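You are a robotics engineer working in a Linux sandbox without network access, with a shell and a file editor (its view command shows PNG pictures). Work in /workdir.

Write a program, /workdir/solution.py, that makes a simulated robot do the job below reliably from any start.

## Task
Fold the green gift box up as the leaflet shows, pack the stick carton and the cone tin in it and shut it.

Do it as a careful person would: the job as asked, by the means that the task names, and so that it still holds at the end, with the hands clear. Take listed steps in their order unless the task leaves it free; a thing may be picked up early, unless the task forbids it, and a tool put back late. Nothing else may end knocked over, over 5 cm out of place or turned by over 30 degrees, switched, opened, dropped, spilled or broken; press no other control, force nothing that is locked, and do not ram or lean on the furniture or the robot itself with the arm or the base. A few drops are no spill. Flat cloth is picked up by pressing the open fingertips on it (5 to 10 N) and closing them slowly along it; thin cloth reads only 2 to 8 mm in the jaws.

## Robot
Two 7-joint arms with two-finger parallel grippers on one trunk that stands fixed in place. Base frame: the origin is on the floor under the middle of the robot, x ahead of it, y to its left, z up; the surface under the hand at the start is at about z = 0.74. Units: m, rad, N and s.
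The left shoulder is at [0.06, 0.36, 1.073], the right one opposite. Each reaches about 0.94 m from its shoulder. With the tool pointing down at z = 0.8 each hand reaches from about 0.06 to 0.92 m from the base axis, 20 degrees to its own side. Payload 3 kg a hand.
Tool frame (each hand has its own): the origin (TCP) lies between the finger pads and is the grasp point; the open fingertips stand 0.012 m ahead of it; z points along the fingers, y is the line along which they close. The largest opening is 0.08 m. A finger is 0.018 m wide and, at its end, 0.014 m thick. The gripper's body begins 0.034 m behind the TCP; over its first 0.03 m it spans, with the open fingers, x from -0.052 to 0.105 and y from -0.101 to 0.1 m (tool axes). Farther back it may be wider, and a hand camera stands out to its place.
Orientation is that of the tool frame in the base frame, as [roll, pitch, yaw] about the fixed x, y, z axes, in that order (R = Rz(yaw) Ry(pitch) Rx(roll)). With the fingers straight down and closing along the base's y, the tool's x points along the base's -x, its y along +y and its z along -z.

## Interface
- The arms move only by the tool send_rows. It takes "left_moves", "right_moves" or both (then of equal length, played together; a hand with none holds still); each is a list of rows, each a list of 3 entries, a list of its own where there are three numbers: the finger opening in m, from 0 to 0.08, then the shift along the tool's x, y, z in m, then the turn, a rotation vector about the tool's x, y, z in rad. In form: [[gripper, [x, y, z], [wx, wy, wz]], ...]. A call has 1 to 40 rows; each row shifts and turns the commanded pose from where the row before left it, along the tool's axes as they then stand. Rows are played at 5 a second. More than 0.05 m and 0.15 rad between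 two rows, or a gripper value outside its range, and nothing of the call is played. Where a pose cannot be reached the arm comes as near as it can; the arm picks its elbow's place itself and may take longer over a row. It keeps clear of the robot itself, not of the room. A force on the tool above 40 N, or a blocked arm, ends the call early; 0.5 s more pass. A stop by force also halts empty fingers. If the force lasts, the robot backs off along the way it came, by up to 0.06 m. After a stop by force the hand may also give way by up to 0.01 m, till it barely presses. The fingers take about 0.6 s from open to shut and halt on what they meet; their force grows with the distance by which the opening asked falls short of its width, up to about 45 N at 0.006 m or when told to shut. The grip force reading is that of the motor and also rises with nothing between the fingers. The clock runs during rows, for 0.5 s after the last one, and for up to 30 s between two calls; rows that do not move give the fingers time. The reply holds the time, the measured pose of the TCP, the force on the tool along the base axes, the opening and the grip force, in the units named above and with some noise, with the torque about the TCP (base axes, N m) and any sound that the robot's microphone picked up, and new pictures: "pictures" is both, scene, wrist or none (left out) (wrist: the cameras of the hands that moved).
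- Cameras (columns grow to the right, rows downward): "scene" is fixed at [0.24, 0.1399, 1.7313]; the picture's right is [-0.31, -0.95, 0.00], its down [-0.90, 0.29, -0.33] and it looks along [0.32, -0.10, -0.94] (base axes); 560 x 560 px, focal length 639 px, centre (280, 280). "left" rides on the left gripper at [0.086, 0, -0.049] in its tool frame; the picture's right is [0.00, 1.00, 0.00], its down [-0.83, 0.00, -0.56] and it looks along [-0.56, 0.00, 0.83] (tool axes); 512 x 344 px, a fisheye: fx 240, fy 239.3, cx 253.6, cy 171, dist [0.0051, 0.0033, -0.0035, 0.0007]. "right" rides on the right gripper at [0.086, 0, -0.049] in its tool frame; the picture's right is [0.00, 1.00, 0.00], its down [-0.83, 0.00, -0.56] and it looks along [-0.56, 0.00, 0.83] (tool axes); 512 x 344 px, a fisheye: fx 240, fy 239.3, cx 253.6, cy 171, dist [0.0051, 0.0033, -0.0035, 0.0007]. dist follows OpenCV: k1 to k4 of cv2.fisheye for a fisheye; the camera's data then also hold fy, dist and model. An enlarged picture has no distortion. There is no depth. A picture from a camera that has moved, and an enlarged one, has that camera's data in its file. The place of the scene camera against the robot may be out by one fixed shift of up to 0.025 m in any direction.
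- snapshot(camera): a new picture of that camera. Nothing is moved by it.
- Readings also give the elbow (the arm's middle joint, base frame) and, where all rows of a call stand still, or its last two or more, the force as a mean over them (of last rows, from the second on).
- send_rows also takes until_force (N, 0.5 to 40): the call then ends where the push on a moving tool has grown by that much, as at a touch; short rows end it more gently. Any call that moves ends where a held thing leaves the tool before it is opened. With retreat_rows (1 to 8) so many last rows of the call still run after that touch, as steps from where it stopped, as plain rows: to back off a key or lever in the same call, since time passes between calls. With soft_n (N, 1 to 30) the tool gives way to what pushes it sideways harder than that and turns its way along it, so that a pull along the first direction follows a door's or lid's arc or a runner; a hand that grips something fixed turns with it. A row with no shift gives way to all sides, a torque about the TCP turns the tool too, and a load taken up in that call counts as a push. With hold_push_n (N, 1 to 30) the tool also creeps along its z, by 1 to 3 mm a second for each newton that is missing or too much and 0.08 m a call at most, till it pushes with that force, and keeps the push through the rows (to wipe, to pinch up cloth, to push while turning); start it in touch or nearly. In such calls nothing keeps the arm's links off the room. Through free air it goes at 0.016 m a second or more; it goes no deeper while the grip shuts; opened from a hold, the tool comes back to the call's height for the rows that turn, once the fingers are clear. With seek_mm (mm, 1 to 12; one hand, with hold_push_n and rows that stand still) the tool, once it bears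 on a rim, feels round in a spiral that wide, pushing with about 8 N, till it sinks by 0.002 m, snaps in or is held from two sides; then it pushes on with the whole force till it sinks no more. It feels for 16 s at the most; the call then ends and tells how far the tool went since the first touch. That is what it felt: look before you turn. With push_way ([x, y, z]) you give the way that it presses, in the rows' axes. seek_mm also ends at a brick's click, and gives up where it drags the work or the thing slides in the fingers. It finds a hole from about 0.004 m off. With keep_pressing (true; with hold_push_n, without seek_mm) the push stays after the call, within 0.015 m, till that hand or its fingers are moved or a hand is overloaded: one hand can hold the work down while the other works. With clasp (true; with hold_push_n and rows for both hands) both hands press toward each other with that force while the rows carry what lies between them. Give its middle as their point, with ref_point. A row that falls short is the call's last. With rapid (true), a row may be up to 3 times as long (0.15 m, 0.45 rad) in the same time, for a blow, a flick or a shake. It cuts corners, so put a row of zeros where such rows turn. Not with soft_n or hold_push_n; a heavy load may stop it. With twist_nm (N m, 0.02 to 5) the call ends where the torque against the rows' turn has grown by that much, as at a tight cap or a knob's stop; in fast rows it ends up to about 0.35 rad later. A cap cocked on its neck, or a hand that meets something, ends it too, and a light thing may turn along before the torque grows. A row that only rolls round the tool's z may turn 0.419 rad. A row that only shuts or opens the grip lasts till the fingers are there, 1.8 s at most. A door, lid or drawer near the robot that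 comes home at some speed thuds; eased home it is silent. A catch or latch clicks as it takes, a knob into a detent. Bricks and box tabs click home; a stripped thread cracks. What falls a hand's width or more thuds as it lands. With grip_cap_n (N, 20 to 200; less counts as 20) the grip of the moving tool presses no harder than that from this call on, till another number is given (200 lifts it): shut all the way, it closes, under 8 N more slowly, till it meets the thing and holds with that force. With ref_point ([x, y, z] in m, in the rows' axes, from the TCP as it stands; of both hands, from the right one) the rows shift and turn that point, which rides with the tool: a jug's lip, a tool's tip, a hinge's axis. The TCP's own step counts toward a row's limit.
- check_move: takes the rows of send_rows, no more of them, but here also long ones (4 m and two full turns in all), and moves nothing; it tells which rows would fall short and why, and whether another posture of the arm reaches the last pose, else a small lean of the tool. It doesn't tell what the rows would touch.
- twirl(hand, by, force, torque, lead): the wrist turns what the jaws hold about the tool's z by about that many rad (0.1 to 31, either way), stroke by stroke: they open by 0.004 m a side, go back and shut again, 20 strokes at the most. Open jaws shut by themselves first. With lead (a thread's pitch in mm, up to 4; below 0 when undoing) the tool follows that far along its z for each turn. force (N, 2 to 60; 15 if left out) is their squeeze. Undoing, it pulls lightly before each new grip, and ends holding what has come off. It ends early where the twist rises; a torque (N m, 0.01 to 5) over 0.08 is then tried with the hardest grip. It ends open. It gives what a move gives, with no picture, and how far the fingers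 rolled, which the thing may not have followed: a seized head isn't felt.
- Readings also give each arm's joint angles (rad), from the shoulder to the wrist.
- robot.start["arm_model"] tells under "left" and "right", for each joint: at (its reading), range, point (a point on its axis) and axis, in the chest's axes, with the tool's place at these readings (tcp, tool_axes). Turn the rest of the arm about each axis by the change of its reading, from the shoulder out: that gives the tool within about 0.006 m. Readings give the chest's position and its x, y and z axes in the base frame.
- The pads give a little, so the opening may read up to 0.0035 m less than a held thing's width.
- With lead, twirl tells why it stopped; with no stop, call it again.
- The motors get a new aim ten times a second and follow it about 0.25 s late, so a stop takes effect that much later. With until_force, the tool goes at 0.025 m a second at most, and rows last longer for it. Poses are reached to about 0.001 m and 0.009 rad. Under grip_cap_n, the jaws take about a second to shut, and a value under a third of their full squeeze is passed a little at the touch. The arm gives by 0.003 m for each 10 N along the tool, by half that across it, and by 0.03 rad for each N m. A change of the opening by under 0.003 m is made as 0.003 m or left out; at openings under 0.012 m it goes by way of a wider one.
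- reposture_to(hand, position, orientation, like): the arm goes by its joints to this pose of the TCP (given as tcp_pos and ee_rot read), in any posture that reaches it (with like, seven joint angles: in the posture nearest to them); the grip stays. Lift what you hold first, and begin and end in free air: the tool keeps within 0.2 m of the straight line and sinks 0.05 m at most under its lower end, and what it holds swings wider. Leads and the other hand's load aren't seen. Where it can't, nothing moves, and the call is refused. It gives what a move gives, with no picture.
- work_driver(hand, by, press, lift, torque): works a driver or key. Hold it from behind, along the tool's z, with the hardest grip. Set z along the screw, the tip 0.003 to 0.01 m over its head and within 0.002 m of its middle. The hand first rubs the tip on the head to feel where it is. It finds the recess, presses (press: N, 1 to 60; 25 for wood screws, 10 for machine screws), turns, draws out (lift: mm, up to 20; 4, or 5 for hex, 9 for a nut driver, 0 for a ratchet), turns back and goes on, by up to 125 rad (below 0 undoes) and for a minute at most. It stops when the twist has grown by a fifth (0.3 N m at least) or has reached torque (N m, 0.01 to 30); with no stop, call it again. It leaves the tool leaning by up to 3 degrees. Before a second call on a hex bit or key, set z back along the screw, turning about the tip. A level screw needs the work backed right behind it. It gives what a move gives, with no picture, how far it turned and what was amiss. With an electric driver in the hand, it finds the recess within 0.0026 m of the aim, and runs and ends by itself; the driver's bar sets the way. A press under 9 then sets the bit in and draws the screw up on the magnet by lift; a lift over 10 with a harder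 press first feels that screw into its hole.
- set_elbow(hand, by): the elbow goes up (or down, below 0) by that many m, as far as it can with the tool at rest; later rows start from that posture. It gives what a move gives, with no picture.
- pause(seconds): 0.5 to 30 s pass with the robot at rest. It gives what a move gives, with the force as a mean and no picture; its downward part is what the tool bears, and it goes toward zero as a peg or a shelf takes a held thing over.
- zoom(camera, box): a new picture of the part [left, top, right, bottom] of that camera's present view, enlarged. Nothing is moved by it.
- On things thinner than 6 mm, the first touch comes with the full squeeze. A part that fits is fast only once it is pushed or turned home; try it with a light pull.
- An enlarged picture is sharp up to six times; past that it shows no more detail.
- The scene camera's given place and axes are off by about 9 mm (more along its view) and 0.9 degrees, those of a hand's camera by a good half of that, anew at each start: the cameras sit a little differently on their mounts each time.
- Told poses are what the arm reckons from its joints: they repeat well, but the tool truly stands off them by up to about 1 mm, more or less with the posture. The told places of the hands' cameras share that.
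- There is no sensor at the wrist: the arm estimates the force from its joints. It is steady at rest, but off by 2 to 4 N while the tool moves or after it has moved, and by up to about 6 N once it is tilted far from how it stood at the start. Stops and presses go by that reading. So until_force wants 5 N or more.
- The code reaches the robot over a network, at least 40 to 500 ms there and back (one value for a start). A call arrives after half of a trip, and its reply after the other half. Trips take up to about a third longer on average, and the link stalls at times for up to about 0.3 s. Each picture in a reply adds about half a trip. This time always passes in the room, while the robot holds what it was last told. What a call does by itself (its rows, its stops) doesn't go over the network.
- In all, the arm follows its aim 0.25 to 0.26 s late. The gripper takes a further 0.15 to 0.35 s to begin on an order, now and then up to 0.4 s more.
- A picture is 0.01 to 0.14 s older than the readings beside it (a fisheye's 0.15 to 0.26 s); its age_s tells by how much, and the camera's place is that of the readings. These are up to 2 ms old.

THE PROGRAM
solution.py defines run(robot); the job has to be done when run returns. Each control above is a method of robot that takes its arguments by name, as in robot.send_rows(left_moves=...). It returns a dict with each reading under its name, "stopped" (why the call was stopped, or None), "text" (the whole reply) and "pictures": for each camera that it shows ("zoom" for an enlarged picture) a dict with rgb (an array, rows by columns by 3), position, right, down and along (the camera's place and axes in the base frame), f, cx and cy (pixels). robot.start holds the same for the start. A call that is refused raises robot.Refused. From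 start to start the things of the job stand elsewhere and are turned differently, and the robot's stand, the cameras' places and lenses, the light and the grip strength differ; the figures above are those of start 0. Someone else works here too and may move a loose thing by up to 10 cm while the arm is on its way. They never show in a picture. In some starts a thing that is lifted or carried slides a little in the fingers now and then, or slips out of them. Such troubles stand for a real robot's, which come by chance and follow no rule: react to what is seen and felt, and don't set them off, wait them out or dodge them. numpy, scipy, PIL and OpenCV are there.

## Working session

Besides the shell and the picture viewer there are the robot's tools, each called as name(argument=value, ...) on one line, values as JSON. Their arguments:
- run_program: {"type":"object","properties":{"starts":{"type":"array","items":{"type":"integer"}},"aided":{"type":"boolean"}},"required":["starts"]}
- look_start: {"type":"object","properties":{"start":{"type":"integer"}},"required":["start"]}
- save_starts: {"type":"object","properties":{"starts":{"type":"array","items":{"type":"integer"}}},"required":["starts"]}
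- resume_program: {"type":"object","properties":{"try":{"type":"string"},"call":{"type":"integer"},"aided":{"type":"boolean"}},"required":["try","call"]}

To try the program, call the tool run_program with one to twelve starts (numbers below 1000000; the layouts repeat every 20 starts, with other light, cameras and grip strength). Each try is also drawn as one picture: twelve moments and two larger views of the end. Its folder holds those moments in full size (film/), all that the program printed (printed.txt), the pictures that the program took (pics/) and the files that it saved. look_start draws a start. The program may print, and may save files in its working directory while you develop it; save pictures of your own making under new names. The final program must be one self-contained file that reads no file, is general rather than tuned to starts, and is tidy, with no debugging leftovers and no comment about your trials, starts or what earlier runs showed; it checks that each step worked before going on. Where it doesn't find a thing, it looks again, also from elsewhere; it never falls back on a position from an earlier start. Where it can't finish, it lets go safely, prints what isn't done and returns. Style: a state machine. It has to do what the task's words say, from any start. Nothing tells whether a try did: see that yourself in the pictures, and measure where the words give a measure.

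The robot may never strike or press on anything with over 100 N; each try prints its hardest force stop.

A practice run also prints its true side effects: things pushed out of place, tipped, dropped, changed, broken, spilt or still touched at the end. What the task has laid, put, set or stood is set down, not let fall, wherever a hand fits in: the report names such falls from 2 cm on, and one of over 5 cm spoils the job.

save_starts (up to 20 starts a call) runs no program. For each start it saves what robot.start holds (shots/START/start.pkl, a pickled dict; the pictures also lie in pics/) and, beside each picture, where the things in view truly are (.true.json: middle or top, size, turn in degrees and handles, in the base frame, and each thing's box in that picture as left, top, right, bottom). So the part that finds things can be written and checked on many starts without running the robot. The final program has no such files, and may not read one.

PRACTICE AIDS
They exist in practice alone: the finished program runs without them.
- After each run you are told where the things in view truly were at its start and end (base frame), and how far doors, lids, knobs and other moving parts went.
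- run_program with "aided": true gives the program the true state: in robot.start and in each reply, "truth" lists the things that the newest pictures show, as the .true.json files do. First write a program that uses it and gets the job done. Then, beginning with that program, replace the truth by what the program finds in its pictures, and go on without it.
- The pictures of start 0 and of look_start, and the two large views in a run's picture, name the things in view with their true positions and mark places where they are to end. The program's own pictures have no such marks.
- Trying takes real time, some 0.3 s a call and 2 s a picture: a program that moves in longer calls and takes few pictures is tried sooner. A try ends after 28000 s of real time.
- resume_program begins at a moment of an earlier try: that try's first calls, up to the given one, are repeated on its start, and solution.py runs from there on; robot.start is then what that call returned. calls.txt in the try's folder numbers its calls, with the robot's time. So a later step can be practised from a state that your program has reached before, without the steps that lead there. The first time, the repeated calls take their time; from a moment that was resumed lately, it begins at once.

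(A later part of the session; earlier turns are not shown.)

run_program(starts=[102,104,109,110,111,112,114,118,100,103,106,117], aided=false)

```text
start 102: the program ran to its end; ended at 841 s after 360 calls; force stops 1, the hardest at 40 N; side effects: stick carton was let fall 2 cm into its place; picture: runs/115_start102/film.png
truly, at the start (base frame, m): green gift box middle [0.5, 0.033, 0.741], turned 140.0 degrees; stick carton middle [0.448, 0.418, 0.749], turned -41.0 degrees; green gift box inside top [0.497, 0.03, 0.743], turned 140.0 degrees; cone tin middle [0.503, -0.359, 0.749], turned 111.0 degrees; green gift box left inner wall middle [0.658, -0.099, 0.741], turned to 0.0 degrees (shut 90.0, open 0.0); green gift box left wall top middle [0.632, -0.078, 0.741], turned to 0.0 degrees (shut 90.0, open 0.0); green gift box left back ear middle [0.544, -0.116, 0.741], turned to 0.0 degrees (shut 90.0, open 0.0); green gift box left outer wall middle [0.606, -0.056, 0.741], turned to -0.0 degrees (shut 90.0, open 0.0); green gift box right front ear middle [0.455, 0.183, 0.741], turned to -0.0 degrees (shut 90.0, open 0.0); green gift box left lid wing middle [0.48, -0.176, 0.741], turned to 0.0 degrees (shut 90.0, open 0.0); green gift box front wall middle [0.556, 0.1, 0.741], turned to 0.0 degrees (shut 90.0, open 0.0); green gift box left front ear middle [0.655, 0.016, 0.741], turned to -0.0 degrees (shut 90.0, open 0.0); leaflet middle [0.832, 0.093, 0.873], turned -90.0 degrees; green gift box right outer wall middle [0.393, 0.123, 0.741], turned to -0.0 degrees (shut 90.0, open 0.0); green gift box right wall top middle [0.367, 0.145, 0.741], turned to 0.0 degrees (shut 90.0, open 0.0); green gift box back wall middle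 [0.444, -0.033, 0.741], turned to -0.0 degrees (shut 90.0, open 0.0)
truly, at the end (base frame, m): green gift box right wall top middle [0.481, -0.047, 0.803], turned to 89.1 degrees (shut 90.0, open 0.0); green gift box left wall top middle [0.477, 0.163, 0.803], turned to 86.9 degrees (shut 90.0, open 0.0); green gift box right outer wall middle [0.482, -0.051, 0.772], turned to 89.5 degrees (shut 90.0, open 0.0); green gift box left outer wall middle [0.477, 0.166, 0.772], turned to 89.6 degrees (shut 90.0, open 0.0); green gift box right lid wing middle [0.481, -0.036, 0.779], turned to 97.9 degrees (shut 90.0, open 0.0); green gift box right inner wall middle [0.481, -0.043, 0.773], turned to 90.2 degrees (shut 90.0, open 0.0); green gift box left lid wing middle [0.478, 0.153, 0.779], turned to 94.5 degrees (shut 90.0, open 0.0); green gift box left inner wall middle [0.478, 0.159, 0.773], turned to 92.4 degrees (shut 90.0, open 0.0); green gift box lid middle [0.48, 0.058, 0.802], turned to 89.8 degrees (shut 90.0, open 0.0); green gift box tuck flap middle [0.426, 0.057, 0.773], turned to 89.8 degrees (shut 90.0, open 0.0); green gift box front wall middle [0.423, 0.057, 0.772], turned to 89.1 degrees (shut 90.0, open 0.0); green gift box back wall middle [0.535, 0.059, 0.772], turned to 91.2 degrees (shut 90.0, open 0.0); leaflet middle [0.832, 0.093, 0.873], turned -90.0 degrees
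truly, parts that move: green gift box left inner wall turns from 90 (shut) to 0 (open) degrees: 0 at the start, 0 to 110.7 on the way, 92.4 at the end; green gift box left wall top turns from 90 (shut) to 0 (open) degrees: 0 at the start, -0.6 to 99.1 on the way, 86.9 at the end; green gift box left back ear turns from 90 (shut) to 0 (open) degrees: 0 at the start, -19.4 to 90 on the way, 89.5 at the end; green gift box left outer wall turns from 90 (shut) to 0 (open) degrees: -0 at the start, -0 to 90.4 on the way, 89.6 at the end; green gift box right front ear turns from 90 (shut) to 0 (open) degrees: -0 at the start, -59.2 to 90 on the way, 89.5 at the end; green gift box left lid wing turns from 90 (shut) to 0 (open) degrees: 0 at the start, 0 to 160.4 on the way, 94.5 at the end; green gift box front wall turns from 90 (shut) to 0 (open) degrees: 0 at the start, 0 to 155 on the way, 89.1 at the end; green gift box left front ear turns from 90 (shut) to 0 (open) degrees: -0 at the start, -59.2 to 90 on the way, 89.5 at the end

start 104: the program ran to its end; ended at 618 s after 251 calls; force stops 1, the hardest at 40 N; side effects: stick carton was let fall 3 cm into its place; picture: runs/115_start104/film.png
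truly, at the start (base frame, m): green gift box middle [0.448, -0.044, 0.741], turned -95.0 degrees; stick carton middle [0.468, 0.299, 0.749], turned -74.0 degrees; green gift box inside top [0.452, -0.044, 0.743], turned -95.0 degrees; cone tin middle [0.533, -0.411, 0.749], turned -62.0 degrees; green gift box left inner wall middle [0.465, 0.161, 0.741], turned to 0.0 degrees (shut 90.0, open 0.0); green gift box left wall top middle [0.463, 0.128, 0.741], turned to 0.0 degrees (shut 90.0, open 0.0); green gift box left outer wall middle [0.46, 0.094, 0.741], turned to 0.0 degrees (shut 90.0, open 0.0); green gift box right back ear middle [0.523, -0.181, 0.742], turned to -0.0 degrees (shut 90.0, open 0.0); green gift box right lid wing middle [0.611, -0.177, 0.742], turned to 0.0 degrees (shut 90.0, open 0.0); green gift box left back ear middle [0.545, 0.078, 0.741], turned to 0.0 degrees (shut 90.0, open 0.0); green gift box right inner wall middle [0.431, -0.249, 0.741], turned to 0.0 degrees (shut 90.0, open 0.0); green gift box right wall top middle [0.434, -0.216, 0.741], turned to 0.0 degrees (shut 90.0, open 0.0); green gift box left front ear middle [0.374, 0.092, 0.741], turned to -0.0 degrees (shut 90.0, open 0.0); green gift box right outer wall middle [0.437, -0.183, 0.741], turned to -0.0 degrees (shut 90.0, open 0.0); green gift box left lid wing middle [0.631, 0.061, 0.741], turned to 0.0 degrees (shut 90.0, open 0.0); green gift box lid middle [0.62, -0.058, 0.742], turned to -0.0 degrees (shut 90.0, open 0.0)
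truly, at the end (base frame, m): green gift box right wall top middle [0.478, -0.047, 0.803], turned to 88.7 degrees (shut 90.0, open 0.0); green gift box left wall top middle [0.474, 0.164, 0.803], turned to 88.1 degrees (shut 90.0, open 0.0); green gift box right outer wall middle [0.478, -0.05, 0.772], turned to 89.5 degrees (shut 90.0, open 0.0); green gift box right inner wall middle [0.478, -0.043, 0.773], turned to 90.6 degrees (shut 90.0, open 0.0); green gift box left outer wall middle [0.474, 0.167, 0.772], turned to 89.6 degrees (shut 90.0, open 0.0); green gift box left inner wall middle [0.474, 0.16, 0.773], turned to 91.3 degrees (shut 90.0, open 0.0); green gift box lid middle [0.477, 0.058, 0.8], turned to 91.2 degrees (shut 90.0, open 0.0); green gift box front wall middle [0.419, 0.057, 0.772], turned to 89.2 degrees (shut 90.0, open 0.0); green gift box back wall middle [0.532, 0.059, 0.772], turned to 91.2 degrees (shut 90.0, open 0.0); leaflet middle [0.83, -0.076, 0.873], turned -89.0 degrees; folded orange t-shirt middle [0.469, 0.722, 0.791], turned -90.0 degrees; folded orange t-shirt middle [0.476, 0.722, 0.771], turned -89.0 degrees
truly, parts that move: green gift box left inner wall turns from 90 (shut) to 0 (open) degrees: 0 at the start, 0 to 111.1 on the way, 91.3 at the end; green gift box left wall top turns from 90 (shut) to 0 (open) degrees: 0 at the start, -0.6 to 98.7 on the way, 88.1 at the end; green gift box left outer wall turns from 90 (shut) to 0 (open) degrees: 0 at the start, 0 to 90.4 on the way, 89.6 at the end; green gift box right back ear turns from 90 (shut) to 0 (open) degrees: -0 at the start, -19.7 to 89.8 on the way, 89.5 at the end; green gift box right lid wing turns from 90 (shut) to 0 (open) degrees: 0 at the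 start, 0 to 162.8 on the way, 95.5 at the end; green gift box left back ear turns from 90 (shut) to 0 (open) degrees: 0 at the start, -19.7 to 90 on the way, 89.5 at the end; green gift box right inner wall turns from 90 (shut) to 0 (open) degrees: 0 at the start, 0 to 108.8 on the way, 90.6 at the end; green gift box right wall top turns from 90 (shut) to 0 (open) degrees: 0 at the start, 0 to 99 on the way, 88.7 at the end

start 109: the program ran to its end; ended at 564 s after 244 calls; force stops 0; side effects: stick carton was let fall 3 cm into its place; picture: runs/115_start109/film.png
truly, at the start (base frame, m): green gift box middle [0.423, -0.116, 0.741], turned -109.0 degrees; stick carton middle [0.471, 0.23, 0.749], turned 50.0 degrees; green gift box inside top [0.427, -0.118, 0.743], turned -109.0 degrees; cone tin middle [0.399, -0.418, 0.749], turned 125.0 degrees; green gift box right back ear middle [0.462, -0.267, 0.741], turned to 0.0 degrees (shut 90.0, open 0.0); green gift box right lid wing middle [0.548, -0.286, 0.741], turned to 0.0 degrees (shut 90.0, open 0.0); green gift box right wall top middle [0.367, -0.28, 0.741], turned to 0.0 degrees (shut 90.0, open 0.0); green gift box right inner wall middle [0.356, -0.312, 0.741], turned to 0.0 degrees (shut 90.0, open 0.0); green gift box right outer wall middle [0.378, -0.248, 0.741], turned to -0.0 degrees (shut 90.0, open 0.0); green gift box lid middle [0.586, -0.172, 0.741], turned to -0.0 degrees (shut 90.0, open 0.0); green gift box back wall middle [0.506, -0.145, 0.741], turned to -0.0 degrees (shut 90.0, open 0.0); green gift box tuck flap middle [0.664, -0.199, 0.741], turned to -0.0 degrees (shut 90.0, open 0.0); green gift box right front ear middle [0.3, -0.212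, 0.741], turned to -0.0 degrees (shut 90.0, open 0.0); green gift box left inner wall middle [0.49, 0.079, 0.741], turned to 0.0 degrees (shut 90.0, open 0.0); green gift box left wall top middle [0.479, 0.047, 0.741], turned to 0.0 degrees (shut 90.0, open 0.0); green gift box left back ear middle [0.546, -0.021, 0.741], turned to 0.0 degrees (shut 90.0, open 0.0)
truly, at the end (base frame, m): green gift box right wall top middle [0.496, -0.049, 0.803], turned to 89.3 degrees (shut 90.0, open 0.0); green gift box left wall top middle [0.469, 0.16, 0.803], turned to 89.5 degrees (shut 90.0, open 0.0); green gift box right outer wall middle [0.496, -0.052, 0.772], turned to 89.5 degrees (shut 90.0, open 0.0); green gift box left outer wall middle [0.468, 0.163, 0.772], turned to 89.5 degrees (shut 90.0, open 0.0); green gift box right inner wall middle [0.495, -0.045, 0.773], turned to 90.0 degrees (shut 90.0, open 0.0); green gift box left inner wall middle [0.469, 0.156, 0.773], turned to 89.8 degrees (shut 90.0, open 0.0); green gift box left lid wing middle [0.471, 0.148, 0.778], turned to 97.6 degrees (shut 90.0, open 0.0); green gift box lid middle [0.482, 0.055, 0.8], turned to 91.0 degrees (shut 90.0, open 0.0); green gift box front wall middle [0.426, 0.048, 0.772], turned to 89.2 degrees (shut 90.0, open 0.0); leaflet middle [0.821, -0.116, 0.873], turned -89.0 degrees; folded orange t-shirt middle [0.469, 0.672, 0.791], turned -90.0 degrees; folded orange t-shirt middle [0.476, 0.672, 0.771], turned -89.0 degrees; folded orange t-shirt middle [0.463, 0.677, 0.75], turned -91.0 degrees
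truly, parts that move: green gift box right back ear turns from 90 (shut) to 0 (open) degrees: 0 at the start, -21.6 to 89.7 on the way, 89.5 at the end; green gift box right lid wing turns from 90 (shut) to 0 (open) degrees: 0 at the start, -0.5 to 163.9 on the way, 96.3 at the end; green gift box right wall top turns from 90 (shut) to 0 (open) degrees: 0 at the start, 0 to 99.1 on the way, 89.3 at the end; green gift box right inner wall turns from 90 (shut) to 0 (open) degrees: 0 at the start, 0 to 107.5 on the way, 90 at the end; green gift box right outer wall turns from 90 (shut) to 0 (open) degrees: -0 at the start, -0 to 90.2 on the way, 89.5 at the end; green gift box lid turns from 90 (shut) to 0 (open) degrees: -0 at the start, -0.9 to 91 on the way, 91 at the end; green gift box back wall turns from 90 (shut) to 0 (open) degrees: -0 at the start, -0 to 145.4 on the way, 91.1 at the end; green gift box tuck flap turns from 90 (shut) to 0 (open) degrees: -0 at the start, -1.7 to 112 on the way, 88.6 at the end

start 110: the program ran to its end; ended at 622 s after 250 calls; force stops 0; side effects: stick carton was let fall 4 cm into its place; picture: runs/115_start110/film.png
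truly, at the start (base frame, m): green gift box middle [0.526, -0.097, 0.741], turned -135.0 degrees; stick carton middle [0.601, 0.264, 0.749], turned -117.0 degrees; green gift box inside top [0.529, -0.1, 0.743], turned -135.0 degrees; cone tin middle [0.615, -0.505, 0.749], turned -34.0 degrees; green gift box right back ear middle [0.495, -0.25, 0.742], turned to -0.0 degrees (shut 90.0, open 0.0); green gift box right wall top middle [0.404, -0.22, 0.741], turned to -0.0 degrees (shut 90.0, open 0.0); green gift box right outer wall middle [0.428, -0.196, 0.741], turned to -0.0 degrees (shut 90.0, open 0.0); green gift box right inner wall middle [0.381, -0.243, 0.741], turned to -0.0 degrees (shut 90.0, open 0.0); green gift box right lid wing middle [0.565, -0.304, 0.742], turned to 0.0 degrees (shut 90.0, open 0.0); green gift box back wall middle [0.588, -0.158, 0.742], turned to 0.0 degrees (shut 90.0, open 0.0); green gift box right front ear middle [0.374, -0.129, 0.741], turned to -0.0 degrees (shut 90.0, open 0.0); green gift box lid middle [0.649, -0.219, 0.742], turned to -0.0 degrees (shut 90.0, open 0.0); green gift box left inner wall middle [0.671, 0.049, 0.741], turned to -0.0 degrees (shut 90.0, open 0.0); green gift box left wall top middle [0.648, 0.026, 0.741], turned to -0.0 degrees (shut 90.0, open 0.0); green gift box left front ear middle [0.557, 0.056, 0.741], turned to -0.0 degrees (shut 90.0, open 0.0); green gift box left outer wall middle [0.624, 0.002, 0.741], turned to -0.0 degrees (shut 90.0, open 0.0)
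truly, at the end (base frame, m): green gift box right wall top middle [0.483, -0.047, 0.803], turned to 88.1 degrees (shut 90.0, open 0.0); green gift box left wall top middle [0.48, 0.164, 0.803], turned to 86.9 degrees (shut 90.0, open 0.0); green gift box right outer wall middle [0.483, -0.05, 0.772], turned to 89.5 degrees (shut 90.0, open 0.0); green gift box left outer wall middle [0.48, 0.167, 0.772], turned to 89.6 degrees (shut 90.0, open 0.0); green gift box right lid wing middle [0.483, -0.036, 0.779], turned to 95.3 degrees (shut 90.0, open 0.0); green gift box right inner wall middle [0.482, -0.043, 0.773], turned to 91.3 degrees (shut 90.0, open 0.0); green gift box left lid wing middle [0.48, 0.153, 0.779], turned to 96.5 degrees (shut 90.0, open 0.0); green gift box left inner wall middle [0.48, 0.16, 0.773], turned to 92.4 degrees (shut 90.0, open 0.0); green gift box lid middle [0.481, 0.059, 0.801], turned to 90.1 degrees (shut 90.0, open 0.0); green gift box tuck flap middle [0.427, 0.058, 0.773], turned to 89.5 degrees (shut 90.0, open 0.0); green gift box front wall middle [0.424, 0.058, 0.772], turned to 89.2 degrees (shut 90.0, open 0.0); green gift box back wall middle [0.537, 0.059, 0.772], turned to 91.2 degrees (shut 90.0, open 0.0); folded orange t-shirt middle [0.519, 0.672, 0.791], turned -90.0 degrees; folded orange t-shirt middle [0.526, 0.672, 0.771], turned -89.0 degrees; leaflet middle [0.875, -0.147, 0.873], turned -88.0 degrees; folded orange t-shirt middle [0.513, 0.677, 0.75], turned -91.0 degrees
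truly, parts that move: green gift box right back ear turns from 90 (shut) to 0 (open) degrees: -0 at the start, -18.9 to 90 on the way, 89.5 at the end; green gift box right wall top turns from 90 (shut) to 0 (open) degrees: -0 at the start, -0 to 99.2 on the way, 88.1 at the end; green gift box right outer wall turns from 90 (shut) to 0 (open) degrees: -0 at the start, -0 to 90.4 on the way, 89.5 at the end; green gift box right inner wall turns from 90 (shut) to 0 (open) degrees: -0 at the start, -0 to 110.1 on the way, 91.3 at the end; green gift box right lid wing turns from 90 (shut) to 0 (open) degrees: 0 at the start, 0 to 161.9 on the way, 95.3 at the end; green gift box back wall turns from 90 (shut) to 0 (open) degrees: 0 at the start, 0 to 144.4 on the way, 91.2 at the end; green gift box right front ear turns from 90 (shut) to 0 (open) degrees: -0 at the start, -60 to 90 on the way, 89.5 at the end; green gift box lid turns from 90 (shut) to 0 (open) degrees: -0 at the start, -0.6 to 90.1 on the way, 90.1 at the end

start 111: the program ran to its end; ended at 692 s after 265 calls; force stops 0; side effects: stick carton was let fall 3 cm into its place; picture: runs/115_start111/film.png
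truly, at the start (base frame, m): green gift box middle [0.476, 0.071, 0.741], turned -64.0 degrees; stick carton middle [0.465, 0.429, 0.749], turned 138.0 degrees; green gift box inside top [0.48, 0.073, 0.743], turned -64.0 degrees; cone tin middle [0.542, -0.269, 0.749], turned -58.0 degrees; green gift box right front ear middle [0.456, -0.083, 0.741], turned to -0.0 degrees (shut 90.0, open 0.0); green gift box right outer wall middle [0.537, -0.054, 0.741], turned to 0.0 degrees (shut 90.0, open 0.0); green gift box right wall top middle [0.552, -0.085, 0.741], turned to 0.0 degrees (shut 90.0, open 0.0); green gift box right inner wall middle [0.566, -0.115, 0.741], turned to 0.0 degrees (shut 90.0, open 0.0); green gift box front wall middle [0.398, 0.033, 0.741], turned to 0.0 degrees (shut 90.0, open 0.0); green gift box right back ear middle [0.61, -0.009, 0.741], turned to 0.0 degrees (shut 90.0, open 0.0); green gift box back wall middle [0.555, 0.109, 0.741], turned to -0.0 degrees (shut 90.0, open 0.0); green gift box left inner wall middle [0.387, 0.256, 0.741], turned to 0.0 degrees (shut 90.0, open 0.0); green gift box left back ear middle [0.497, 0.225, 0.741], turned to 0.0 degrees (shut 90.0, open 0.0); green gift box left wall top middle [0.401, 0.226, 0.741], turned to 0.0 degrees (shut 90.0, open 0.0); green gift box right lid wing middle [0.684, 0.039, 0.741], turned to 0.0 degrees (shut 90.0, open 0.0); green gift box left outer wall middle [0.416, 0.196, 0.741], turned to -0.0 degrees (shut 90.0, open 0.0)
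truly, at the end (base frame, m): green gift box right wall top middle [0.482, -0.048, 0.803], turned to 89.1 degrees (shut 90.0, open 0.0); green gift box left wall top middle [0.479, 0.163, 0.803], turned to 87.4 degrees (shut 90.0, open 0.0); green gift box right outer wall middle [0.482, -0.051, 0.772], turned to 89.5 degrees (shut 90.0, open 0.0); green gift box left outer wall middle [0.479, 0.166, 0.772], turned to 89.6 degrees (shut 90.0, open 0.0); green gift box right inner wall middle [0.482, -0.044, 0.773], turned to 90.2 degrees (shut 90.0, open 0.0); green gift box left inner wall middle [0.479, 0.159, 0.773], turned to 91.9 degrees (shut 90.0, open 0.0); green gift box lid middle [0.481, 0.057, 0.8], turned to 91.1 degrees (shut 90.0, open 0.0); green gift box front wall middle [0.423, 0.057, 0.772], turned to 89.2 degrees (shut 90.0, open 0.0)
truly, parts that move: green gift box right front ear turns from 90 (shut) to 0 (open) degrees: -0 at the start, -54.6 to 90 on the way, 89.5 at the end; green gift box right outer wall turns from 90 (shut) to 0 (open) degrees: 0 at the start, 0 to 90.4 on the way, 89.5 at the end; green gift box right wall top turns from 90 (shut) to 0 (open) degrees: 0 at the start, 0 to 99.1 on the way, 89.1 at the end; green gift box right inner wall turns from 90 (shut) to 0 (open) degrees: 0 at the start, 0 to 103.7 on the way, 90.2 at the end; green gift box front wall turns from 90 (shut) to 0 (open) degrees: 0 at the start, -0.2 to 153.7 on the way, 89.2 at the end; green gift box right back ear turns from 90 (shut) to 0 (open) degrees: 0 at the start, -20.4 to 90 on the way, 89.5 at the end; green gift box back wall turns from 90 (shut) to 0 (open) degrees: -0 at the start, -0 to 144.9 on the way, 91.2 at the end; green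 gift box left inner wall turns from 90 (shut) to 0 (open) degrees: 0 at the start, 0 to 110.9 on the way, 91.9 at the end

start 112: the program ran to its end; ended at 791 s after 318 calls; force stops 1, the hardest at 40 N; side effects: stick carton was let fall 3 cm into its place; picture: runs/115_start112/film.png
truly, at the start (base frame, m): green gift box middle [0.53, 0.049, 0.741], turned -117.0 degrees; stick carton middle [0.635, 0.422, 0.749], turned 115.0 degrees; green gift box inside top [0.534, 0.047, 0.743], turned -117.0 degrees; cone tin middle [0.503, -0.269, 0.749], turned 147.0 degrees; green gift box right back ear middle [0.547, -0.106, 0.741], turned to 0.0 degrees (shut 90.0, open 0.0); green gift box right outer wall middle [0.467, -0.075, 0.741], turned to -0.0 degrees (shut 90.0, open 0.0); green gift box right lid wing middle [0.629, -0.137, 0.741], turned to 0.0 degrees (shut 90.0, open 0.0); green gift box right wall top middle [0.451, -0.105, 0.741], turned to 0.0 degrees (shut 90.0, open 0.0); green gift box right inner wall middle [0.436, -0.134, 0.741], turned to 0.0 degrees (shut 90.0, open 0.0); green gift box back wall middle [0.608, 0.009, 0.741], turned to -0.0 degrees (shut 90.0, open 0.0); green gift box lid middle [0.684, -0.031, 0.741], turned to -0.0 degrees (shut 90.0, open 0.0); green gift box right front ear middle [0.395, -0.027, 0.741], turned to -0.0 degrees (shut 90.0, open 0.0); green gift box tuck flap middle [0.756, -0.068, 0.741], turned to -0.0 degrees (shut 90.0, open 0.0); green gift box front wall middle [0.453, 0.089, 0.741], turned to 0.0 degrees (shut 90.0, open 0.0); green gift box left inner wall middle [0.625, 0.232, 0.741], turned to 0.0 degrees (shut 90.0, open 0.0); green gift box left wall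 top middle [0.61, 0.202, 0.741], turned to 0.0 degrees (shut 90.0, open 0.0)
truly, at the end (base frame, m): green gift box middle [0.477, 0.06, 0.741], turned -87.0 degrees; green gift box right wall top middle [0.483, -0.045, 0.803], turned to 88.3 degrees (shut 90.0, open 0.0); green gift box left wall top middle [0.472, 0.165, 0.803], turned to 87.0 degrees (shut 90.0, open 0.0); green gift box right outer wall middle [0.483, -0.049, 0.772], turned to 89.5 degrees (shut 90.0, open 0.0); green gift box left outer wall middle [0.472, 0.168, 0.772], turned to 89.5 degrees (shut 90.0, open 0.0); green gift box right lid wing middle [0.483, -0.035, 0.778], turned to 95.4 degrees (shut 90.0, open 0.0); green gift box right inner wall middle [0.482, -0.042, 0.773], turned to 91.0 degrees (shut 90.0, open 0.0); green gift box left inner wall middle [0.472, 0.161, 0.773], turned to 92.3 degrees (shut 90.0, open 0.0); green gift box lid middle [0.478, 0.06, 0.801], turned to 90.7 degrees (shut 90.0, open 0.0); green gift box tuck flap middle [0.424, 0.057, 0.772], turned to 88.9 degrees (shut 90.0, open 0.0); green gift box front wall middle [0.421, 0.057, 0.772], turned to 89.2 degrees (shut 90.0, open 0.0); green gift box back wall middle [0.533, 0.062, 0.772], turned to 91.1 degrees (shut 90.0, open 0.0)
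truly, parts that move: green gift box right back ear turns from 90 (shut) to 0 (open) degrees: 0 at the start, -18.1 to 89.8 on the way, 89.5 at the end; green gift box right outer wall turns from 90 (shut) to 0 (open) degrees: -0 at the start, -0 to 90.3 on the way, 89.5 at the end; green gift box right lid wing turns from 90 (shut) to 0 (open) degrees: 0 at the start, 0 to 161.7 on the way, 95.4 at the end; green gift box right wall top turns from 90 (shut) to 0 (open) degrees: 0 at the start, -0.1 to 99.2 on the way, 88.3 at the end; green gift box right inner wall turns from 90 (shut) to 0 (open) degrees: 0 at the start, 0 to 108.6 on the way, 91 at the end; green gift box back wall turns from 90 (shut) to 0 (open) degrees: -0 at the start, -0 to 144 on the way, 91.1 at the end; green gift box lid turns from 90 (shut) to 0 (open) degrees: -0 at the start, -0.8 to 90.7 on the way, 90.7 at the end; green gift box right front ear turns from 90 (shut) to 0 (open) degrees: -0 at the start, -54.9 to 89.8 on the way, 89.5 at the end

start 114: the program ran to its end; ended at 648 s after 274 calls; force stops 0; side effects: stick carton was let fall 3 cm into its place; picture: runs/115_start114/film.png
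truly, at the start (base frame, m): green gift box middle [0.441, -0.044, 0.741], turned -78.0 degrees; stick carton middle [0.5, 0.287, 0.749], turned 75.0 degrees; green gift box inside top [0.445, -0.044, 0.743], turned -78.0 degrees; cone tin middle [0.465, -0.462, 0.749], turned -121.0 degrees; green gift box left lid wing middle [0.584, 0.109, 0.741], turned to 0.0 degrees (shut 90.0, open 0.0); green gift box left back ear middle [0.496, 0.101, 0.741], turned to 0.0 degrees (shut 90.0, open 0.0); green gift box left inner wall middle [0.396, 0.157, 0.741], turned to 0.0 degrees (shut 90.0, open 0.0); green gift box left wall top middle [0.403, 0.124, 0.741], turned to 0.0 degrees (shut 90.0, open 0.0); green gift box left outer wall middle [0.411, 0.091, 0.741], turned to -0.0 degrees (shut 90.0, open 0.0); green gift box right inner wall middle [0.485, -0.246, 0.741], turned to 0.0 degrees (shut 90.0, open 0.0); green gift box right wall top middle [0.478, -0.213, 0.741], turned to 0.0 degrees (shut 90.0, open 0.0); green gift box lid middle [0.609, -0.007, 0.741], turned to -0.0 degrees (shut 90.0, open 0.0); green gift box right outer wall middle [0.471, -0.18, 0.741], turned to 0.0 degrees (shut 90.0, open 0.0); green gift box right front ear middle [0.385, -0.19, 0.741], turned to -0.0 degrees (shut 90.0, open 0.0); green gift box back wall middle [0.526, -0.026, 0.741], turned to -0.0 degrees (shut 90.0, open 0.0); green gift box tuck flap middle [0.689, 0.01, 0.741], turned to -0.0 degrees (shut 90.0, open 0.0)
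truly, at the end (base frame, m): green gift box right wall top middle [0.478, -0.047, 0.803], turned to 89.4 degrees (shut 90.0, open 0.0); green gift box left wall top middle [0.47, 0.163, 0.803], turned to 88.4 degrees (shut 90.0, open 0.0); green gift box right outer wall middle [0.479, -0.05, 0.772], turned to 89.5 degrees (shut 90.0, open 0.0); green gift box left outer wall middle [0.47, 0.167, 0.772], turned to 89.5 degrees (shut 90.0, open 0.0); green gift box right inner wall middle [0.478, -0.043, 0.773], turned to 89.9 degrees (shut 90.0, open 0.0); green gift box right lid wing middle [0.479, -0.036, 0.778], turned to 96.1 degrees (shut 90.0, open 0.0); green gift box left inner wall middle [0.47, 0.159, 0.773], turned to 90.9 degrees (shut 90.0, open 0.0); green gift box lid middle [0.475, 0.058, 0.8], turned to 91.3 degrees (shut 90.0, open 0.0); green gift box front wall middle [0.417, 0.056, 0.772], turned to 89.3 degrees (shut 90.0, open 0.0); green gift box tuck flap middle [0.42, 0.056, 0.771], turned to 88.3 degrees (shut 90.0, open 0.0); green gift box back wall middle [0.53, 0.06, 0.772], turned to 91.1 degrees (shut 90.0, open 0.0); leaflet middle [0.862, -0.061, 0.873], turned -88.0 degrees; folded orange t-shirt middle [0.519, 0.722, 0.791], turned -90.0 degrees
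truly, parts that move: green gift box left lid wing turns from 90 (shut) to 0 (open) degrees: 0 at the start, 0 to 164.1 on the way, 96 at the end; green gift box left back ear turns from 90 (shut) to 0 (open) degrees: 0 at the start, -19.9 to 90 on the way, 89.5 at the end; green gift box left inner wall turns from 90 (shut) to 0 (open) degrees: 0 at the start, 0 to 106.9 on the way, 90.9 at the end; green gift box left wall top turns from 90 (shut) to 0 (open) degrees: 0 at the start, -0.6 to 98.9 on the way, 88.4 at the end; green gift box left outer wall turns from 90 (shut) to 0 (open) degrees: -0 at the start, -0 to 90.4 on the way, 89.5 at the end; green gift box right inner wall turns from 90 (shut) to 0 (open) degrees: 0 at the start, 0 to 108.2 on the way, 89.9 at the end; green gift box right wall top turns from 90 (shut) to 0 (open) degrees: 0 at the start, 0 to 99.1 on the way, 89.4 at the end; green gift box lid turns from 90 (shut) to 0 (open) degrees: -0 at the start, -0.9 to 91.3 on the way, 91.3 at the end

start 118: the program ran to its end; ended at 63 s after 45 calls; force stops 0; side effects: none; picture: runs/115_start118/film.png
truly, at the start (base frame, m): green gift box middle [0.416, -0.194, 0.741], turned -105.0 degrees; stick carton middle [0.537, 0.167, 0.749], turned 62.0 degrees; green gift box inside top [0.42, -0.196, 0.743], turned -105.0 degrees; cone tin middle [0.483, -0.538, 0.749], turned -1.0 degrees; green gift box right inner wall middle [0.361, -0.393, 0.741], turned to 0.0 degrees (shut 90.0, open 0.0); green gift box right wall top middle [0.37, -0.361, 0.741], turned to 0.0 degrees (shut 90.0, open 0.0); green gift box right outer wall middle [0.379, -0.329, 0.741], turned to 0.0 degrees (shut 90.0, open 0.0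); green gift box right back ear middle [0.464, -0.342, 0.741], turned to 0.0 degrees (shut 90.0, open 0.0); green gift box right front ear middle [0.299, -0.297, 0.741], turned to -0.0 degrees (shut 90.0, open 0.0); green gift box left inner wall middle [0.47, 0.004, 0.741], turned to 0.0 degrees (shut 90.0, open 0.0); green gift box left back ear middle [0.533, -0.092, 0.741], turned to 0.0 degrees (shut 90.0, open 0.0); green gift box right lid wing middle [0.551, -0.355, 0.741], turned to 0.0 degrees (shut 90.0, open 0.0); green gift box left wall top middle [0.462, -0.028, 0.741], turned to 0.0 degrees (shut 90.0, open 0.0); leaflet middle [0.808, -0.109, 0.873], turned -83.0 degrees; green gift box left lid wing middle [0.614, -0.125, 0.741], turned to 0.0 degrees (shut 90.0, open 0.0); green gift box left outer wall middle [0.453, -0.06, 0.741], turned to -0.0 degrees (shut 90.0, open 0.0)
truly, at the end (base frame, m): green gift box middle [0.416, -0.194, 0.741], turned -105.0 degrees; stick carton middle [0.537, 0.167, 0.749], turned 62.0 degrees; green gift box inside top [0.42, -0.196, 0.743], turned -105.0 degrees; cone tin middle [0.483, -0.538, 0.749], turned -1.0 degrees; green gift box right outer wall middle [0.379, -0.329, 0.741], turned to 0.0 degrees (shut 90.0, open 0.0); green gift box right back ear middle [0.464, -0.342, 0.741], turned to 0.0 degrees (shut 90.0, open 0.0); green gift box left inner wall middle [0.47, 0.004, 0.741], turned to 0.0 degrees (shut 90.0, open 0.0); green gift box right wall top middle [0.37, -0.361, 0.741], turned to 0.0 degrees (shut 90.0, open 0.0); green gift box left wall top middle [0.462, -0.028, 0.741], turned to 0.0 degrees (shut 90.0, open 0.0); green gift box left front ear middle [0.368, -0.047, 0.741],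 turned to -0.0 degrees (shut 90.0, open 0.0); green gift box right inner wall middle [0.361, -0.393, 0.741], turned to 0.0 degrees (shut 90.0, open 0.0); green gift box left outer wall middle [0.453, -0.06, 0.741], turned to -0.0 degrees (shut 90.0, open 0.0); green gift box right front ear middle [0.299, -0.297, 0.741], turned to -0.0 degrees (shut 90.0, open 0.0); green gift box back wall middle [0.5, -0.218, 0.741], turned to -0.0 degrees (shut 90.0, open 0.0); green gift box right lid wing middle [0.551, -0.355, 0.741], turned to 0.0 degrees (shut 90.0, open 0.0); green gift box front wall middle [0.332, -0.172, 0.741], turned to 0.0 degrees (shut 90.0, open 0.0)
truly, parts that move: green gift box right inner wall turns from 90 (shut) to 0 (open) degrees: 0 at the start, 0 to 0 on the way, 0 at the end; green gift box right wall top turns from 90 (shut) to 0 (open) degrees: 0 at the start, 0 to 0 on the way, 0 at the end; green gift box right outer wall turns from 90 (shut) to 0 (open) degrees: 0 at the start, 0 to 0 on the way, 0 at the end; green gift box right back ear turns from 90 (shut) to 0 (open) degrees: 0 at the start, 0 to 0 on the way, 0 at the end; green gift box right front ear turns from 90 (shut) to 0 (open) degrees: -0 at the start, -0 to -0 on the way, -0 at the end; green gift box left inner wall turns from 90 (shut) to 0 (open) degrees: 0 at the start, 0 to 0 on the way, 0 at the end; green gift box left back ear turns from 90 (shut) to 0 (open) degrees: 0 at the start, 0 to 0 on the way, 0 at the end; green gift box right lid wing turns from 90 (shut) to 0 (open) degrees: 0 at the start, 0 to 0 on the way, 0 at the end

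start 100: the program ran to its end; ended at 658 s after 252 calls; force stops 2, the hardest at 40 N; side effects: stick carton was let fall 3 cm into its place; picture: runs/115_start100/film.png
truly, at the start (base frame, m): green gift box middle [0.414, -0.053, 0.741], turned -83.0 degrees; stick carton middle [0.612, 0.272, 0.749], turned -105.0 degrees; green gift box inside top [0.418, -0.052, 0.743], turned -83.0 degrees; cone tin middle [0.666, -0.22, 0.749], turned -170.0 degrees; green gift box right inner wall middle [0.441, -0.257, 0.741], turned to 0.0 degrees (shut 90.0, open 0.0); green gift box right wall top middle [0.437, -0.224, 0.741], turned to 0.0 degrees (shut 90.0, open 0.0); green gift box right outer wall middle [0.432, -0.191, 0.741], turned to 0.0 degrees (shut 90.0, open 0.0); green gift box right back ear middle [0.516, -0.17, 0.741], turned to 0.0 degrees (shut 90.0, open 0.0); green gift box right front ear middle [0.346, -0.193, 0.741], turned to -0.0 degrees (shut 90.0, open 0.0); green gift box right lid wing middle [0.602, -0.149, 0.741], turned to 0.0 degrees (shut 90.0, open 0.0); green gift box left lid wing middle [0.57, 0.088, 0.741], turned to 0.0 degrees (shut 90.0, open 0.0); green gift box back wall middle [0.501, -0.041, 0.741], turned to -0.0 degrees (shut 90.0, open 0.0); green gift box front wall middle [0.328, -0.064, 0.741], turned to 0.0 degrees (shut 90.0, open 0.0); green gift box left back ear middle [0.482, 0.087, 0.741], turned to 0.0 degrees (shut 90.0, open 0.0); green gift box tuck flap middle [0.666, -0.02, 0.741], turned to -0.0 degrees (shut 90.0, open 0.0); green gift box lid middle [0.585, -0.03, 0.741], turned to -0.0 degrees (shut 90.0, open 0.0)
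truly, at the end (base frame, m): green gift box right wall top middle [0.482, -0.046, 0.803], turned to 89.3 degrees (shut 90.0, open 0.0); green gift box left wall top middle [0.475, 0.164, 0.803], turned to 88.1 degrees (shut 90.0, open 0.0); green gift box right outer wall middle [0.482, -0.049, 0.772], turned to 89.5 degrees (shut 90.0, open 0.0); green gift box left outer wall middle [0.475, 0.168, 0.772], turned to 89.5 degrees (shut 90.0, open 0.0); green gift box right inner wall middle [0.482, -0.042, 0.773], turned to 90.0 degrees (shut 90.0, open 0.0); green gift box left inner wall middle [0.476, 0.16, 0.773], turned to 91.3 degrees (shut 90.0, open 0.0); green gift box lid middle [0.479, 0.059, 0.8], turned to 91.1 degrees (shut 90.0, open 0.0); green gift box front wall middle [0.422, 0.057, 0.772], turned to 89.1 degrees (shut 90.0, open 0.0); leaflet middle [0.877, -0.085, 0.873], turned -89.0 degrees
truly, parts that move: green gift box right inner wall turns from 90 (shut) to 0 (open) degrees: 0 at the start, 0 to 105.8 on the way, 90 at the end; green gift box right wall top turns from 90 (shut) to 0 (open) degrees: 0 at the start, -0.1 to 99.1 on the way, 89.3 at the end; green gift box right outer wall turns from 90 (shut) to 0 (open) degrees: 0 at the start, 0 to 90.4 on the way, 89.5 at the end; green gift box right back ear turns from 90 (shut) to 0 (open) degrees: 0 at the start, -19.7 to 90 on the way, 89.5 at the end; green gift box right front ear turns from 90 (shut) to 0 (open) degrees: -0 at the start, -46.8 to 90.1 on the way, 89.5 at the end; green gift box right lid wing turns from 90 (shut) to 0 (open) degrees: 0 at the start, 0 to 164.1 on the way, 94.1 at the end; green gift box left lid wing turns from 90 (shut) to 0 (open) degrees: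 0 at the start, 0 to 162.5 on the way, 95.9 at the end; green gift box back wall turns from 90 (shut) to 0 (open) degrees: -0 at the start, -0 to 144.7 on the way, 91.2 at the end

start 103: the program ran to its end; ended at 629 s after 247 calls; force stops 1, the hardest at 40 N; side effects: none; picture: runs/115_start103/film.png
truly, at the start (base frame, m): green gift box middle [0.414, 0.024, 0.741], turned -93.0 degrees; stick carton middle [0.451, 0.382, 0.749], turned -108.0 degrees; green gift box inside top [0.418, 0.023, 0.743], turned -93.0 degrees; cone tin middle [0.603, -0.231, 0.749], turned 101.0 degrees; green gift box right lid wing middle [0.581, -0.104, 0.741], turned to 0.0 degrees (shut 90.0, open 0.0); leaflet middle [0.818, -0.014, 0.873], turned -94.0 degrees; green gift box right back ear middle [0.493, -0.11, 0.741], turned to 0.0 degrees (shut 90.0, open 0.0); green gift box tuck flap middle [0.668, 0.011, 0.741], turned to -0.0 degrees (shut 90.0, open 0.0); green gift box left inner wall middle [0.424, 0.23, 0.741], turned to 0.0 degrees (shut 90.0, open 0.0); green gift box left back ear middle [0.506, 0.149, 0.741], turned to 0.0 degrees (shut 90.0, open 0.0); green gift box right inner wall middle [0.404, -0.182, 0.741], turned to 0.0 degrees (shut 90.0, open 0.0); green gift box lid middle [0.586, 0.015, 0.741], turned to -0.0 degrees (shut 90.0, open 0.0); green gift box left lid wing middle [0.593, 0.134, 0.741], turned to 0.0 degrees (shut 90.0, open 0.0); green gift box left wall top middle [0.422, 0.196, 0.741], turned to 0.0 degrees (shut 90.0, open 0.0); green gift box right wall top middle [0.405, -0.149, 0.741], turned to 0.0 degrees (shut 90.0, open 0.0); green gift box right outer wall middle [0.407, -0.115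, 0.741], turned to 0.0 degrees (shut 90.0, open 0.0)
truly, at the end (base frame, m): green gift box right wall top middle [0.478, -0.045, 0.803], turned to 88.7 degrees (shut 90.0, open 0.0); green gift box left wall top middle [0.472, 0.165, 0.803], turned to 88.4 degrees (shut 90.0, open 0.0); green gift box right outer wall middle [0.478, -0.048, 0.772], turned to 89.5 degrees (shut 90.0, open 0.0); green gift box left outer wall middle [0.472, 0.169, 0.772], turned to 89.5 degrees (shut 90.0, open 0.0); green gift box right inner wall middle [0.478, -0.041, 0.773], turned to 90.6 degrees (shut 90.0, open 0.0); green gift box left inner wall middle [0.472, 0.161, 0.773], turned to 90.9 degrees (shut 90.0, open 0.0); green gift box left lid wing middle [0.473, 0.155, 0.778], turned to 95.0 degrees (shut 90.0, open 0.0); green gift box lid middle [0.476, 0.06, 0.8], turned to 91.2 degrees (shut 90.0, open 0.0); green gift box front wall middle [0.418, 0.059, 0.772], turned to 89.2 degrees (shut 90.0, open 0.0); leaflet middle [0.822, -0.014, 0.873], turned -94.0 degrees
truly, parts that move: green gift box right lid wing turns from 90 (shut) to 0 (open) degrees: 0 at the start, 0 to 161.5 on the way, 95.2 at the end; green gift box right back ear turns from 90 (shut) to 0 (open) degrees: 0 at the start, -20.4 to 90 on the way, 89.5 at the end; green gift box tuck flap turns from 90 (shut) to 0 (open) degrees: -0 at the start, -0.4 to 116.3 on the way, 88.3 at the end; green gift box left inner wall turns from 90 (shut) to 0 (open) degrees: 0 at the start, 0 to 108.7 on the way, 90.9 at the end; green gift box left back ear turns from 90 (shut) to 0 (open) degrees: 0 at the start, -20.4 to 90 on the way, 89.5 at the end; green gift box right inner wall turns from 90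 (shut) to 0 (open) degrees: 0 at the start, 0 to 107.9 on the way, 90.6 at the end; green gift box lid turns from 90 (shut) to 0 (open) degrees: -0 at the start, -0.7 to 91.2 on the way, 91.2 at the end; green gift box left lid wing turns from 90 (shut) to 0 (open) degrees: 0 at the start, 0 to 161.4 on the way, 95 at the end

start 106: the program ran to its end; ended at 578 s after 259 calls; force stops 1, the hardest at 40 N; side effects: stick carton was let fall 2 cm into its place; picture: runs/115_start106/film.png
truly, at the start (base frame, m): green gift box middle [0.43, 0.113, 0.741], turned -69.0 degrees; stick carton middle [0.503, 0.465, 0.749], turned 117.0 degrees; green gift box inside top [0.434, 0.114, 0.743], turned -69.0 degrees; cone tin middle [0.462, -0.271, 0.749], turned -82.0 degrees; green gift box right front ear middle [0.398, -0.039, 0.741], turned to -0.0 degrees (shut 90.0, open 0.0); green gift box right outer wall middle [0.481, -0.016, 0.741], turned to -0.0 degrees (shut 90.0, open 0.0); green gift box left lid wing middle [0.548, 0.287, 0.741], turned to 0.0 degrees (shut 90.0, open 0.0); green gift box right wall top middle [0.494, -0.048, 0.741], turned to 0.0 degrees (shut 90.0, open 0.0); green gift box left back ear middle [0.463, 0.265, 0.741], turned to 0.0 degrees (shut 90.0, open 0.0); green gift box right inner wall middle [0.506, -0.079, 0.741], turned to 0.0 degrees (shut 90.0, open 0.0); green gift box left inner wall middle [0.355, 0.305, 0.741], turned to 0.0 degrees (shut 90.0, open 0.0); green gift box front wall middle [0.35, 0.081, 0.741], turned to 0.0 degrees (shut 90.0, open 0.0); green gift box left wall top middle [0.367, 0.274, 0.741], turned to 0.0 degrees (shut 90.0, open 0.0); green gift box left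 outer wall middle [0.38, 0.242, 0.741], turned to -0.0 degrees (shut 90.0, open 0.0); green gift box right back ear middle [0.558, 0.023, 0.741], turned to 0.0 degrees (shut 90.0, open 0.0); green gift box back wall middle [0.512, 0.145, 0.741], turned to -0.0 degrees (shut 90.0, open 0.0)
truly, at the end (base frame, m): green gift box right wall top middle [0.481, -0.048, 0.803], turned to 89.3 degrees (shut 90.0, open 0.0); green gift box left wall top middle [0.474, 0.162, 0.803], turned to 89.7 degrees (shut 90.0, open 0.0); green gift box right outer wall middle [0.481, -0.051, 0.772], turned to 89.5 degrees (shut 90.0, open 0.0); green gift box left outer wall middle [0.474, 0.166, 0.772], turned to 89.5 degrees (shut 90.0, open 0.0); green gift box right inner wall middle [0.48, -0.044, 0.773], turned to 90.1 degrees (shut 90.0, open 0.0); green gift box left inner wall middle [0.475, 0.159, 0.773], turned to 89.6 degrees (shut 90.0, open 0.0); green gift box lid middle [0.478, 0.057, 0.8], turned to 91.2 degrees (shut 90.0, open 0.0); green gift box front wall middle [0.421, 0.056, 0.772], turned to 89.2 degrees (shut 90.0, open 0.0); green gift box back wall middle [0.533, 0.059, 0.772], turned to 91.2 degrees (shut 90.0, open 0.0)
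truly, parts that move: green gift box right front ear turns from 90 (shut) to 0 (open) degrees: -0 at the start, -52.5 to 89.9 on the way, 89.5 at the end; green gift box right outer wall turns from 90 (shut) to 0 (open) degrees: -0 at the start, -0 to 90.4 on the way, 89.5 at the end; green gift box left lid wing turns from 90 (shut) to 0 (open) degrees: 0 at the start, 0 to 160.9 on the way, 94.5 at the end; green gift box right wall top turns from 90 (shut) to 0 (open) degrees: 0 at the start, 0 to 99.2 on the way, 89.3 at the end; green gift box left back ear turns from 90 (shut) to 0 (open) degrees: 0 at the start, -19.4 to 90 on the way, 89.5 at the end; green gift box right inner wall turns from 90 (shut) to 0 (open) degrees: 0 at the start, 0 to 107.4 on the way, 90.1 at the end; green gift box left inner wall turns from 90 (shut) to 0 (open) degrees: 0 at the start, 0 to 109.1 on the way, 89.6 at the end; green gift box front wall turns from 90 (shut) to 0 (open) degrees: 0 at the start, 0 to 153.1 on the way, 89.2 at the end

start 117: the program ran to its end; ended at 721 s after 311 calls; force stops 1, the hardest at 40 N; side effects: stick carton was let fall 3 cm into its place; picture: runs/115_start117/film.png
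truly, at the start (base frame, m): green gift box middle [0.418, 0.087, 0.741], turned -81.0 degrees; stick carton middle [0.469, 0.408, 0.749], turned 10.0 degrees; green gift box inside top [0.422, 0.087, 0.743], turned -81.0 degrees; cone tin middle [0.505, -0.207, 0.749], turned -129.0 degrees; green gift box left inner wall middle [0.386, 0.29, 0.741], turned to 0.0 degrees (shut 90.0, open 0.0); green gift box left wall top middle [0.392, 0.258, 0.741], turned to 0.0 degrees (shut 90.0, open 0.0); green gift box left outer wall middle [0.397, 0.224, 0.741], turned to -0.0 degrees (shut 90.0, open 0.0); green gift box left back ear middle [0.483, 0.228, 0.741], turned to 0.0 degrees (shut 90.0, open 0.0); green gift box right inner wall middle [0.45, -0.117, 0.741], turned to 0.0 degrees (shut 90.0, open 0.0); green gift box right back ear middle [0.523, -0.028, 0.741], turned to 0.0 degrees (shut 90.0, open 0.0); green gift box right wall top middle [0.445, -0.084, 0.741], turned to 0.0 degrees (shut 90.0, open 0.0); green gift box right outer wall middle [0.44, -0.051, 0.741], turned to 0.0 degrees (shut 90.0, open 0.0); green gift box left front ear middle [0.314, 0.202, 0.741], turned to -0.0 degrees (shut 90.0, open 0.0); green gift box right lid wing middle [0.608, -0.005, 0.741], turned to 0.0 degrees (shut 90.0, open 0.0); green gift box left lid wing middle [0.571, 0.232, 0.741], turned to 0.0 degrees (shut 90.0, open 0.0); green gift box right front ear middle [0.354, -0.055, 0.741], turned to -0.0 degrees (shut 90.0, open 0.0)
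truly, at the end (base frame, m): green gift box right wall top middle [0.479, -0.047, 0.803], turned to 89.2 degrees (shut 90.0, open 0.0); green gift box left wall top middle [0.47, 0.163, 0.803], turned to 86.7 degrees (shut 90.0, open 0.0); green gift box right outer wall middle [0.479, -0.05, 0.772], turned to 89.5 degrees (shut 90.0, open 0.0); green gift box left outer wall middle [0.47, 0.166, 0.772], turned to 89.6 degrees (shut 90.0, open 0.0); green gift box right inner wall middle [0.479, -0.043, 0.773], turned to 90.1 degrees (shut 90.0, open 0.0); green gift box left inner wall middle [0.47, 0.159, 0.773], turned to 92.6 degrees (shut 90.0, open 0.0); green gift box lid middle [0.475, 0.058, 0.8], turned to 91.0 degrees (shut 90.0, open 0.0); green gift box front wall middle [0.418, 0.056, 0.772], turned to 89.1 degrees (shut 90.0, open 0.0); leaflet middle [0.809, 0.112, 0.873], turned -89.0 degrees
truly, parts that move: green gift box left inner wall turns from 90 (shut) to 0 (open) degrees: 0 at the start, -0.1 to 108.7 on the way, 92.6 at the end; green gift box left wall top turns from 90 (shut) to 0 (open) degrees: 0 at the start, -0.6 to 98.9 on the way, 86.7 at the end; green gift box left outer wall turns from 90 (shut) to 0 (open) degrees: -0 at the start, -0 to 90.4 on the way, 89.6 at the end; green gift box left back ear turns from 90 (shut) to 0 (open) degrees: 0 at the start, -20.4 to 90 on the way, 89.5 at the end; green gift box right inner wall turns from 90 (shut) to 0 (open) degrees: 0 at the start, 0 to 105.8 on the way, 90.1 at the end; green gift box right back ear turns from 90 (shut) to 0 (open) degrees: 0 at the start, -20.4 to 90 on the way, 89.5 at the end; green gift box right wall top turns from 90 (shut) to 0 (open) degrees: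 0 at the start, 0 to 99.1 on the way, 89.2 at the end; green gift box right outer wall turns from 90 (shut) to 0 (open) degrees: 0 at the start, 0 to 90.4 on the way, 89.5 at the end
```

```bash
cd /workdir; grep -v "head pan" runs/115_start118/log.txt | cut -c1-260; ls runs/115_start118 runs/115_start118/pics | head -50; sed -e 's/j\[[^]]*\]//g' runs/115_start118/moves.txt | cut -c1-170 | head -8
```

```text
== survey #0 0s
  at survey:1316 > map_desk:654
  #15 true {} {}
survey: the leaflet was not seen
== survey #15 18s
  at survey:1316 > map_desk:654
  #30 true {} {}
survey: the leaflet was not seen
== survey #30 39s
  at survey:1316 > map_desk:654
  #45 true {} {}
survey: the leaflet was not seen
Not done: survey, align, crease, front wall, back wall, right ears, left ears, left side, right side, tin, carton, inspection, right wing, left wing, tuck flap, lid
END
runs/115_start118:
calls.txt
film
film.png
log.txt
moves.txt
pics
printed.txt
solution.py

runs/115_start118/pics:
000_left.json
000_left.png
000_right.json
000_right.png
000_scene.json
000_scene.png
002_left.json
002_left.png
003_right.json
003_right.png
006_left.json
006_left.png
007_right.json
007_right.png
009_left.json
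009_left.png
010_right.json
010_right.png
013_left.json
013_left.png
014_right.json
014_right.png
015_scene.json
015_scene.png
016_left.json
016_left.png
017_right.json
017_right.png
019_left.json
019_left.png
020_right.json
020_right.png
023_left.json
023_left.png
024_right.json
024_right.png
026_left.json
026_left.png
027_right.json
#1 2s survey:1303 l [403. 210. 302.] e[-0.5 -0.2 -0.3] F[ 0. -0.  1.] w80.0  r [ 403. -210.  302.] e[-0.2  0.8 -0.1] F[-1. -1. -0.] w80.0 
#4 11s survey:1309 l [501.  42. 202.] e[ 0.6  0.6 -0.3] F[ 0. -1.  1.] w80.0  r [ 501. -342.  202.] e[-0.   0.5  0.2] F[1. 1. 0.] w80.0 
#7 14s survey:1309 l [473.  18. 202.] e[-0.5  0.1 -1. ] F[ 1. -1.  1.] w80.0  r [ 473. -318.  202.] e[0.  1.2 0.3] F[ 1. -1.  3.] w80.0 
#10 18s survey:1309 l [425.  21. 202.] e[ 0.1  0.9 -0.3] F[ 1. -1.  0.] w80.0  r [ 425. -321.  202.] e[ 0.2 -0.1 -0.2] F[-0.  1.  3.] w80.0 
#16 24s survey:1303 l [443. 180. 332.] e[-0.4  0.4  0.2] F[-1.  0.  1.] w80.0  r [ 443. -240.  332.] e[-0.5  1.2  0.7] F[-1. -1. -0.] w80.0 
#19 32s survey:1309 l [521.  27. 217.] e[-0.3  0.2 -0.9] F[ 0. -0.  1.] w80.0  r [ 521. -357.  217.] e[-0.1  0.3  0.3] F[-1.  1.  2.] w80.0 
#22 35s survey:1309 l [494.   3. 217.] e[ 0.3  0.1 -0.9] F[1. 0. 1.] w80.0  r [ 494. -333.  217.] e[ 0.3  1.2 -0.3] F[-0.  1.  1.] w80.0 
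#25 39s survey:1309 l [446.   6. 217.] e[ 0.6  0.1 -0.6] F[ 1. -1.  0.] w80.0  r [ 446. -336.  217.] e[ 0.4  1.  -0.2] F[ 2.  1. -1.] w80.0 
```

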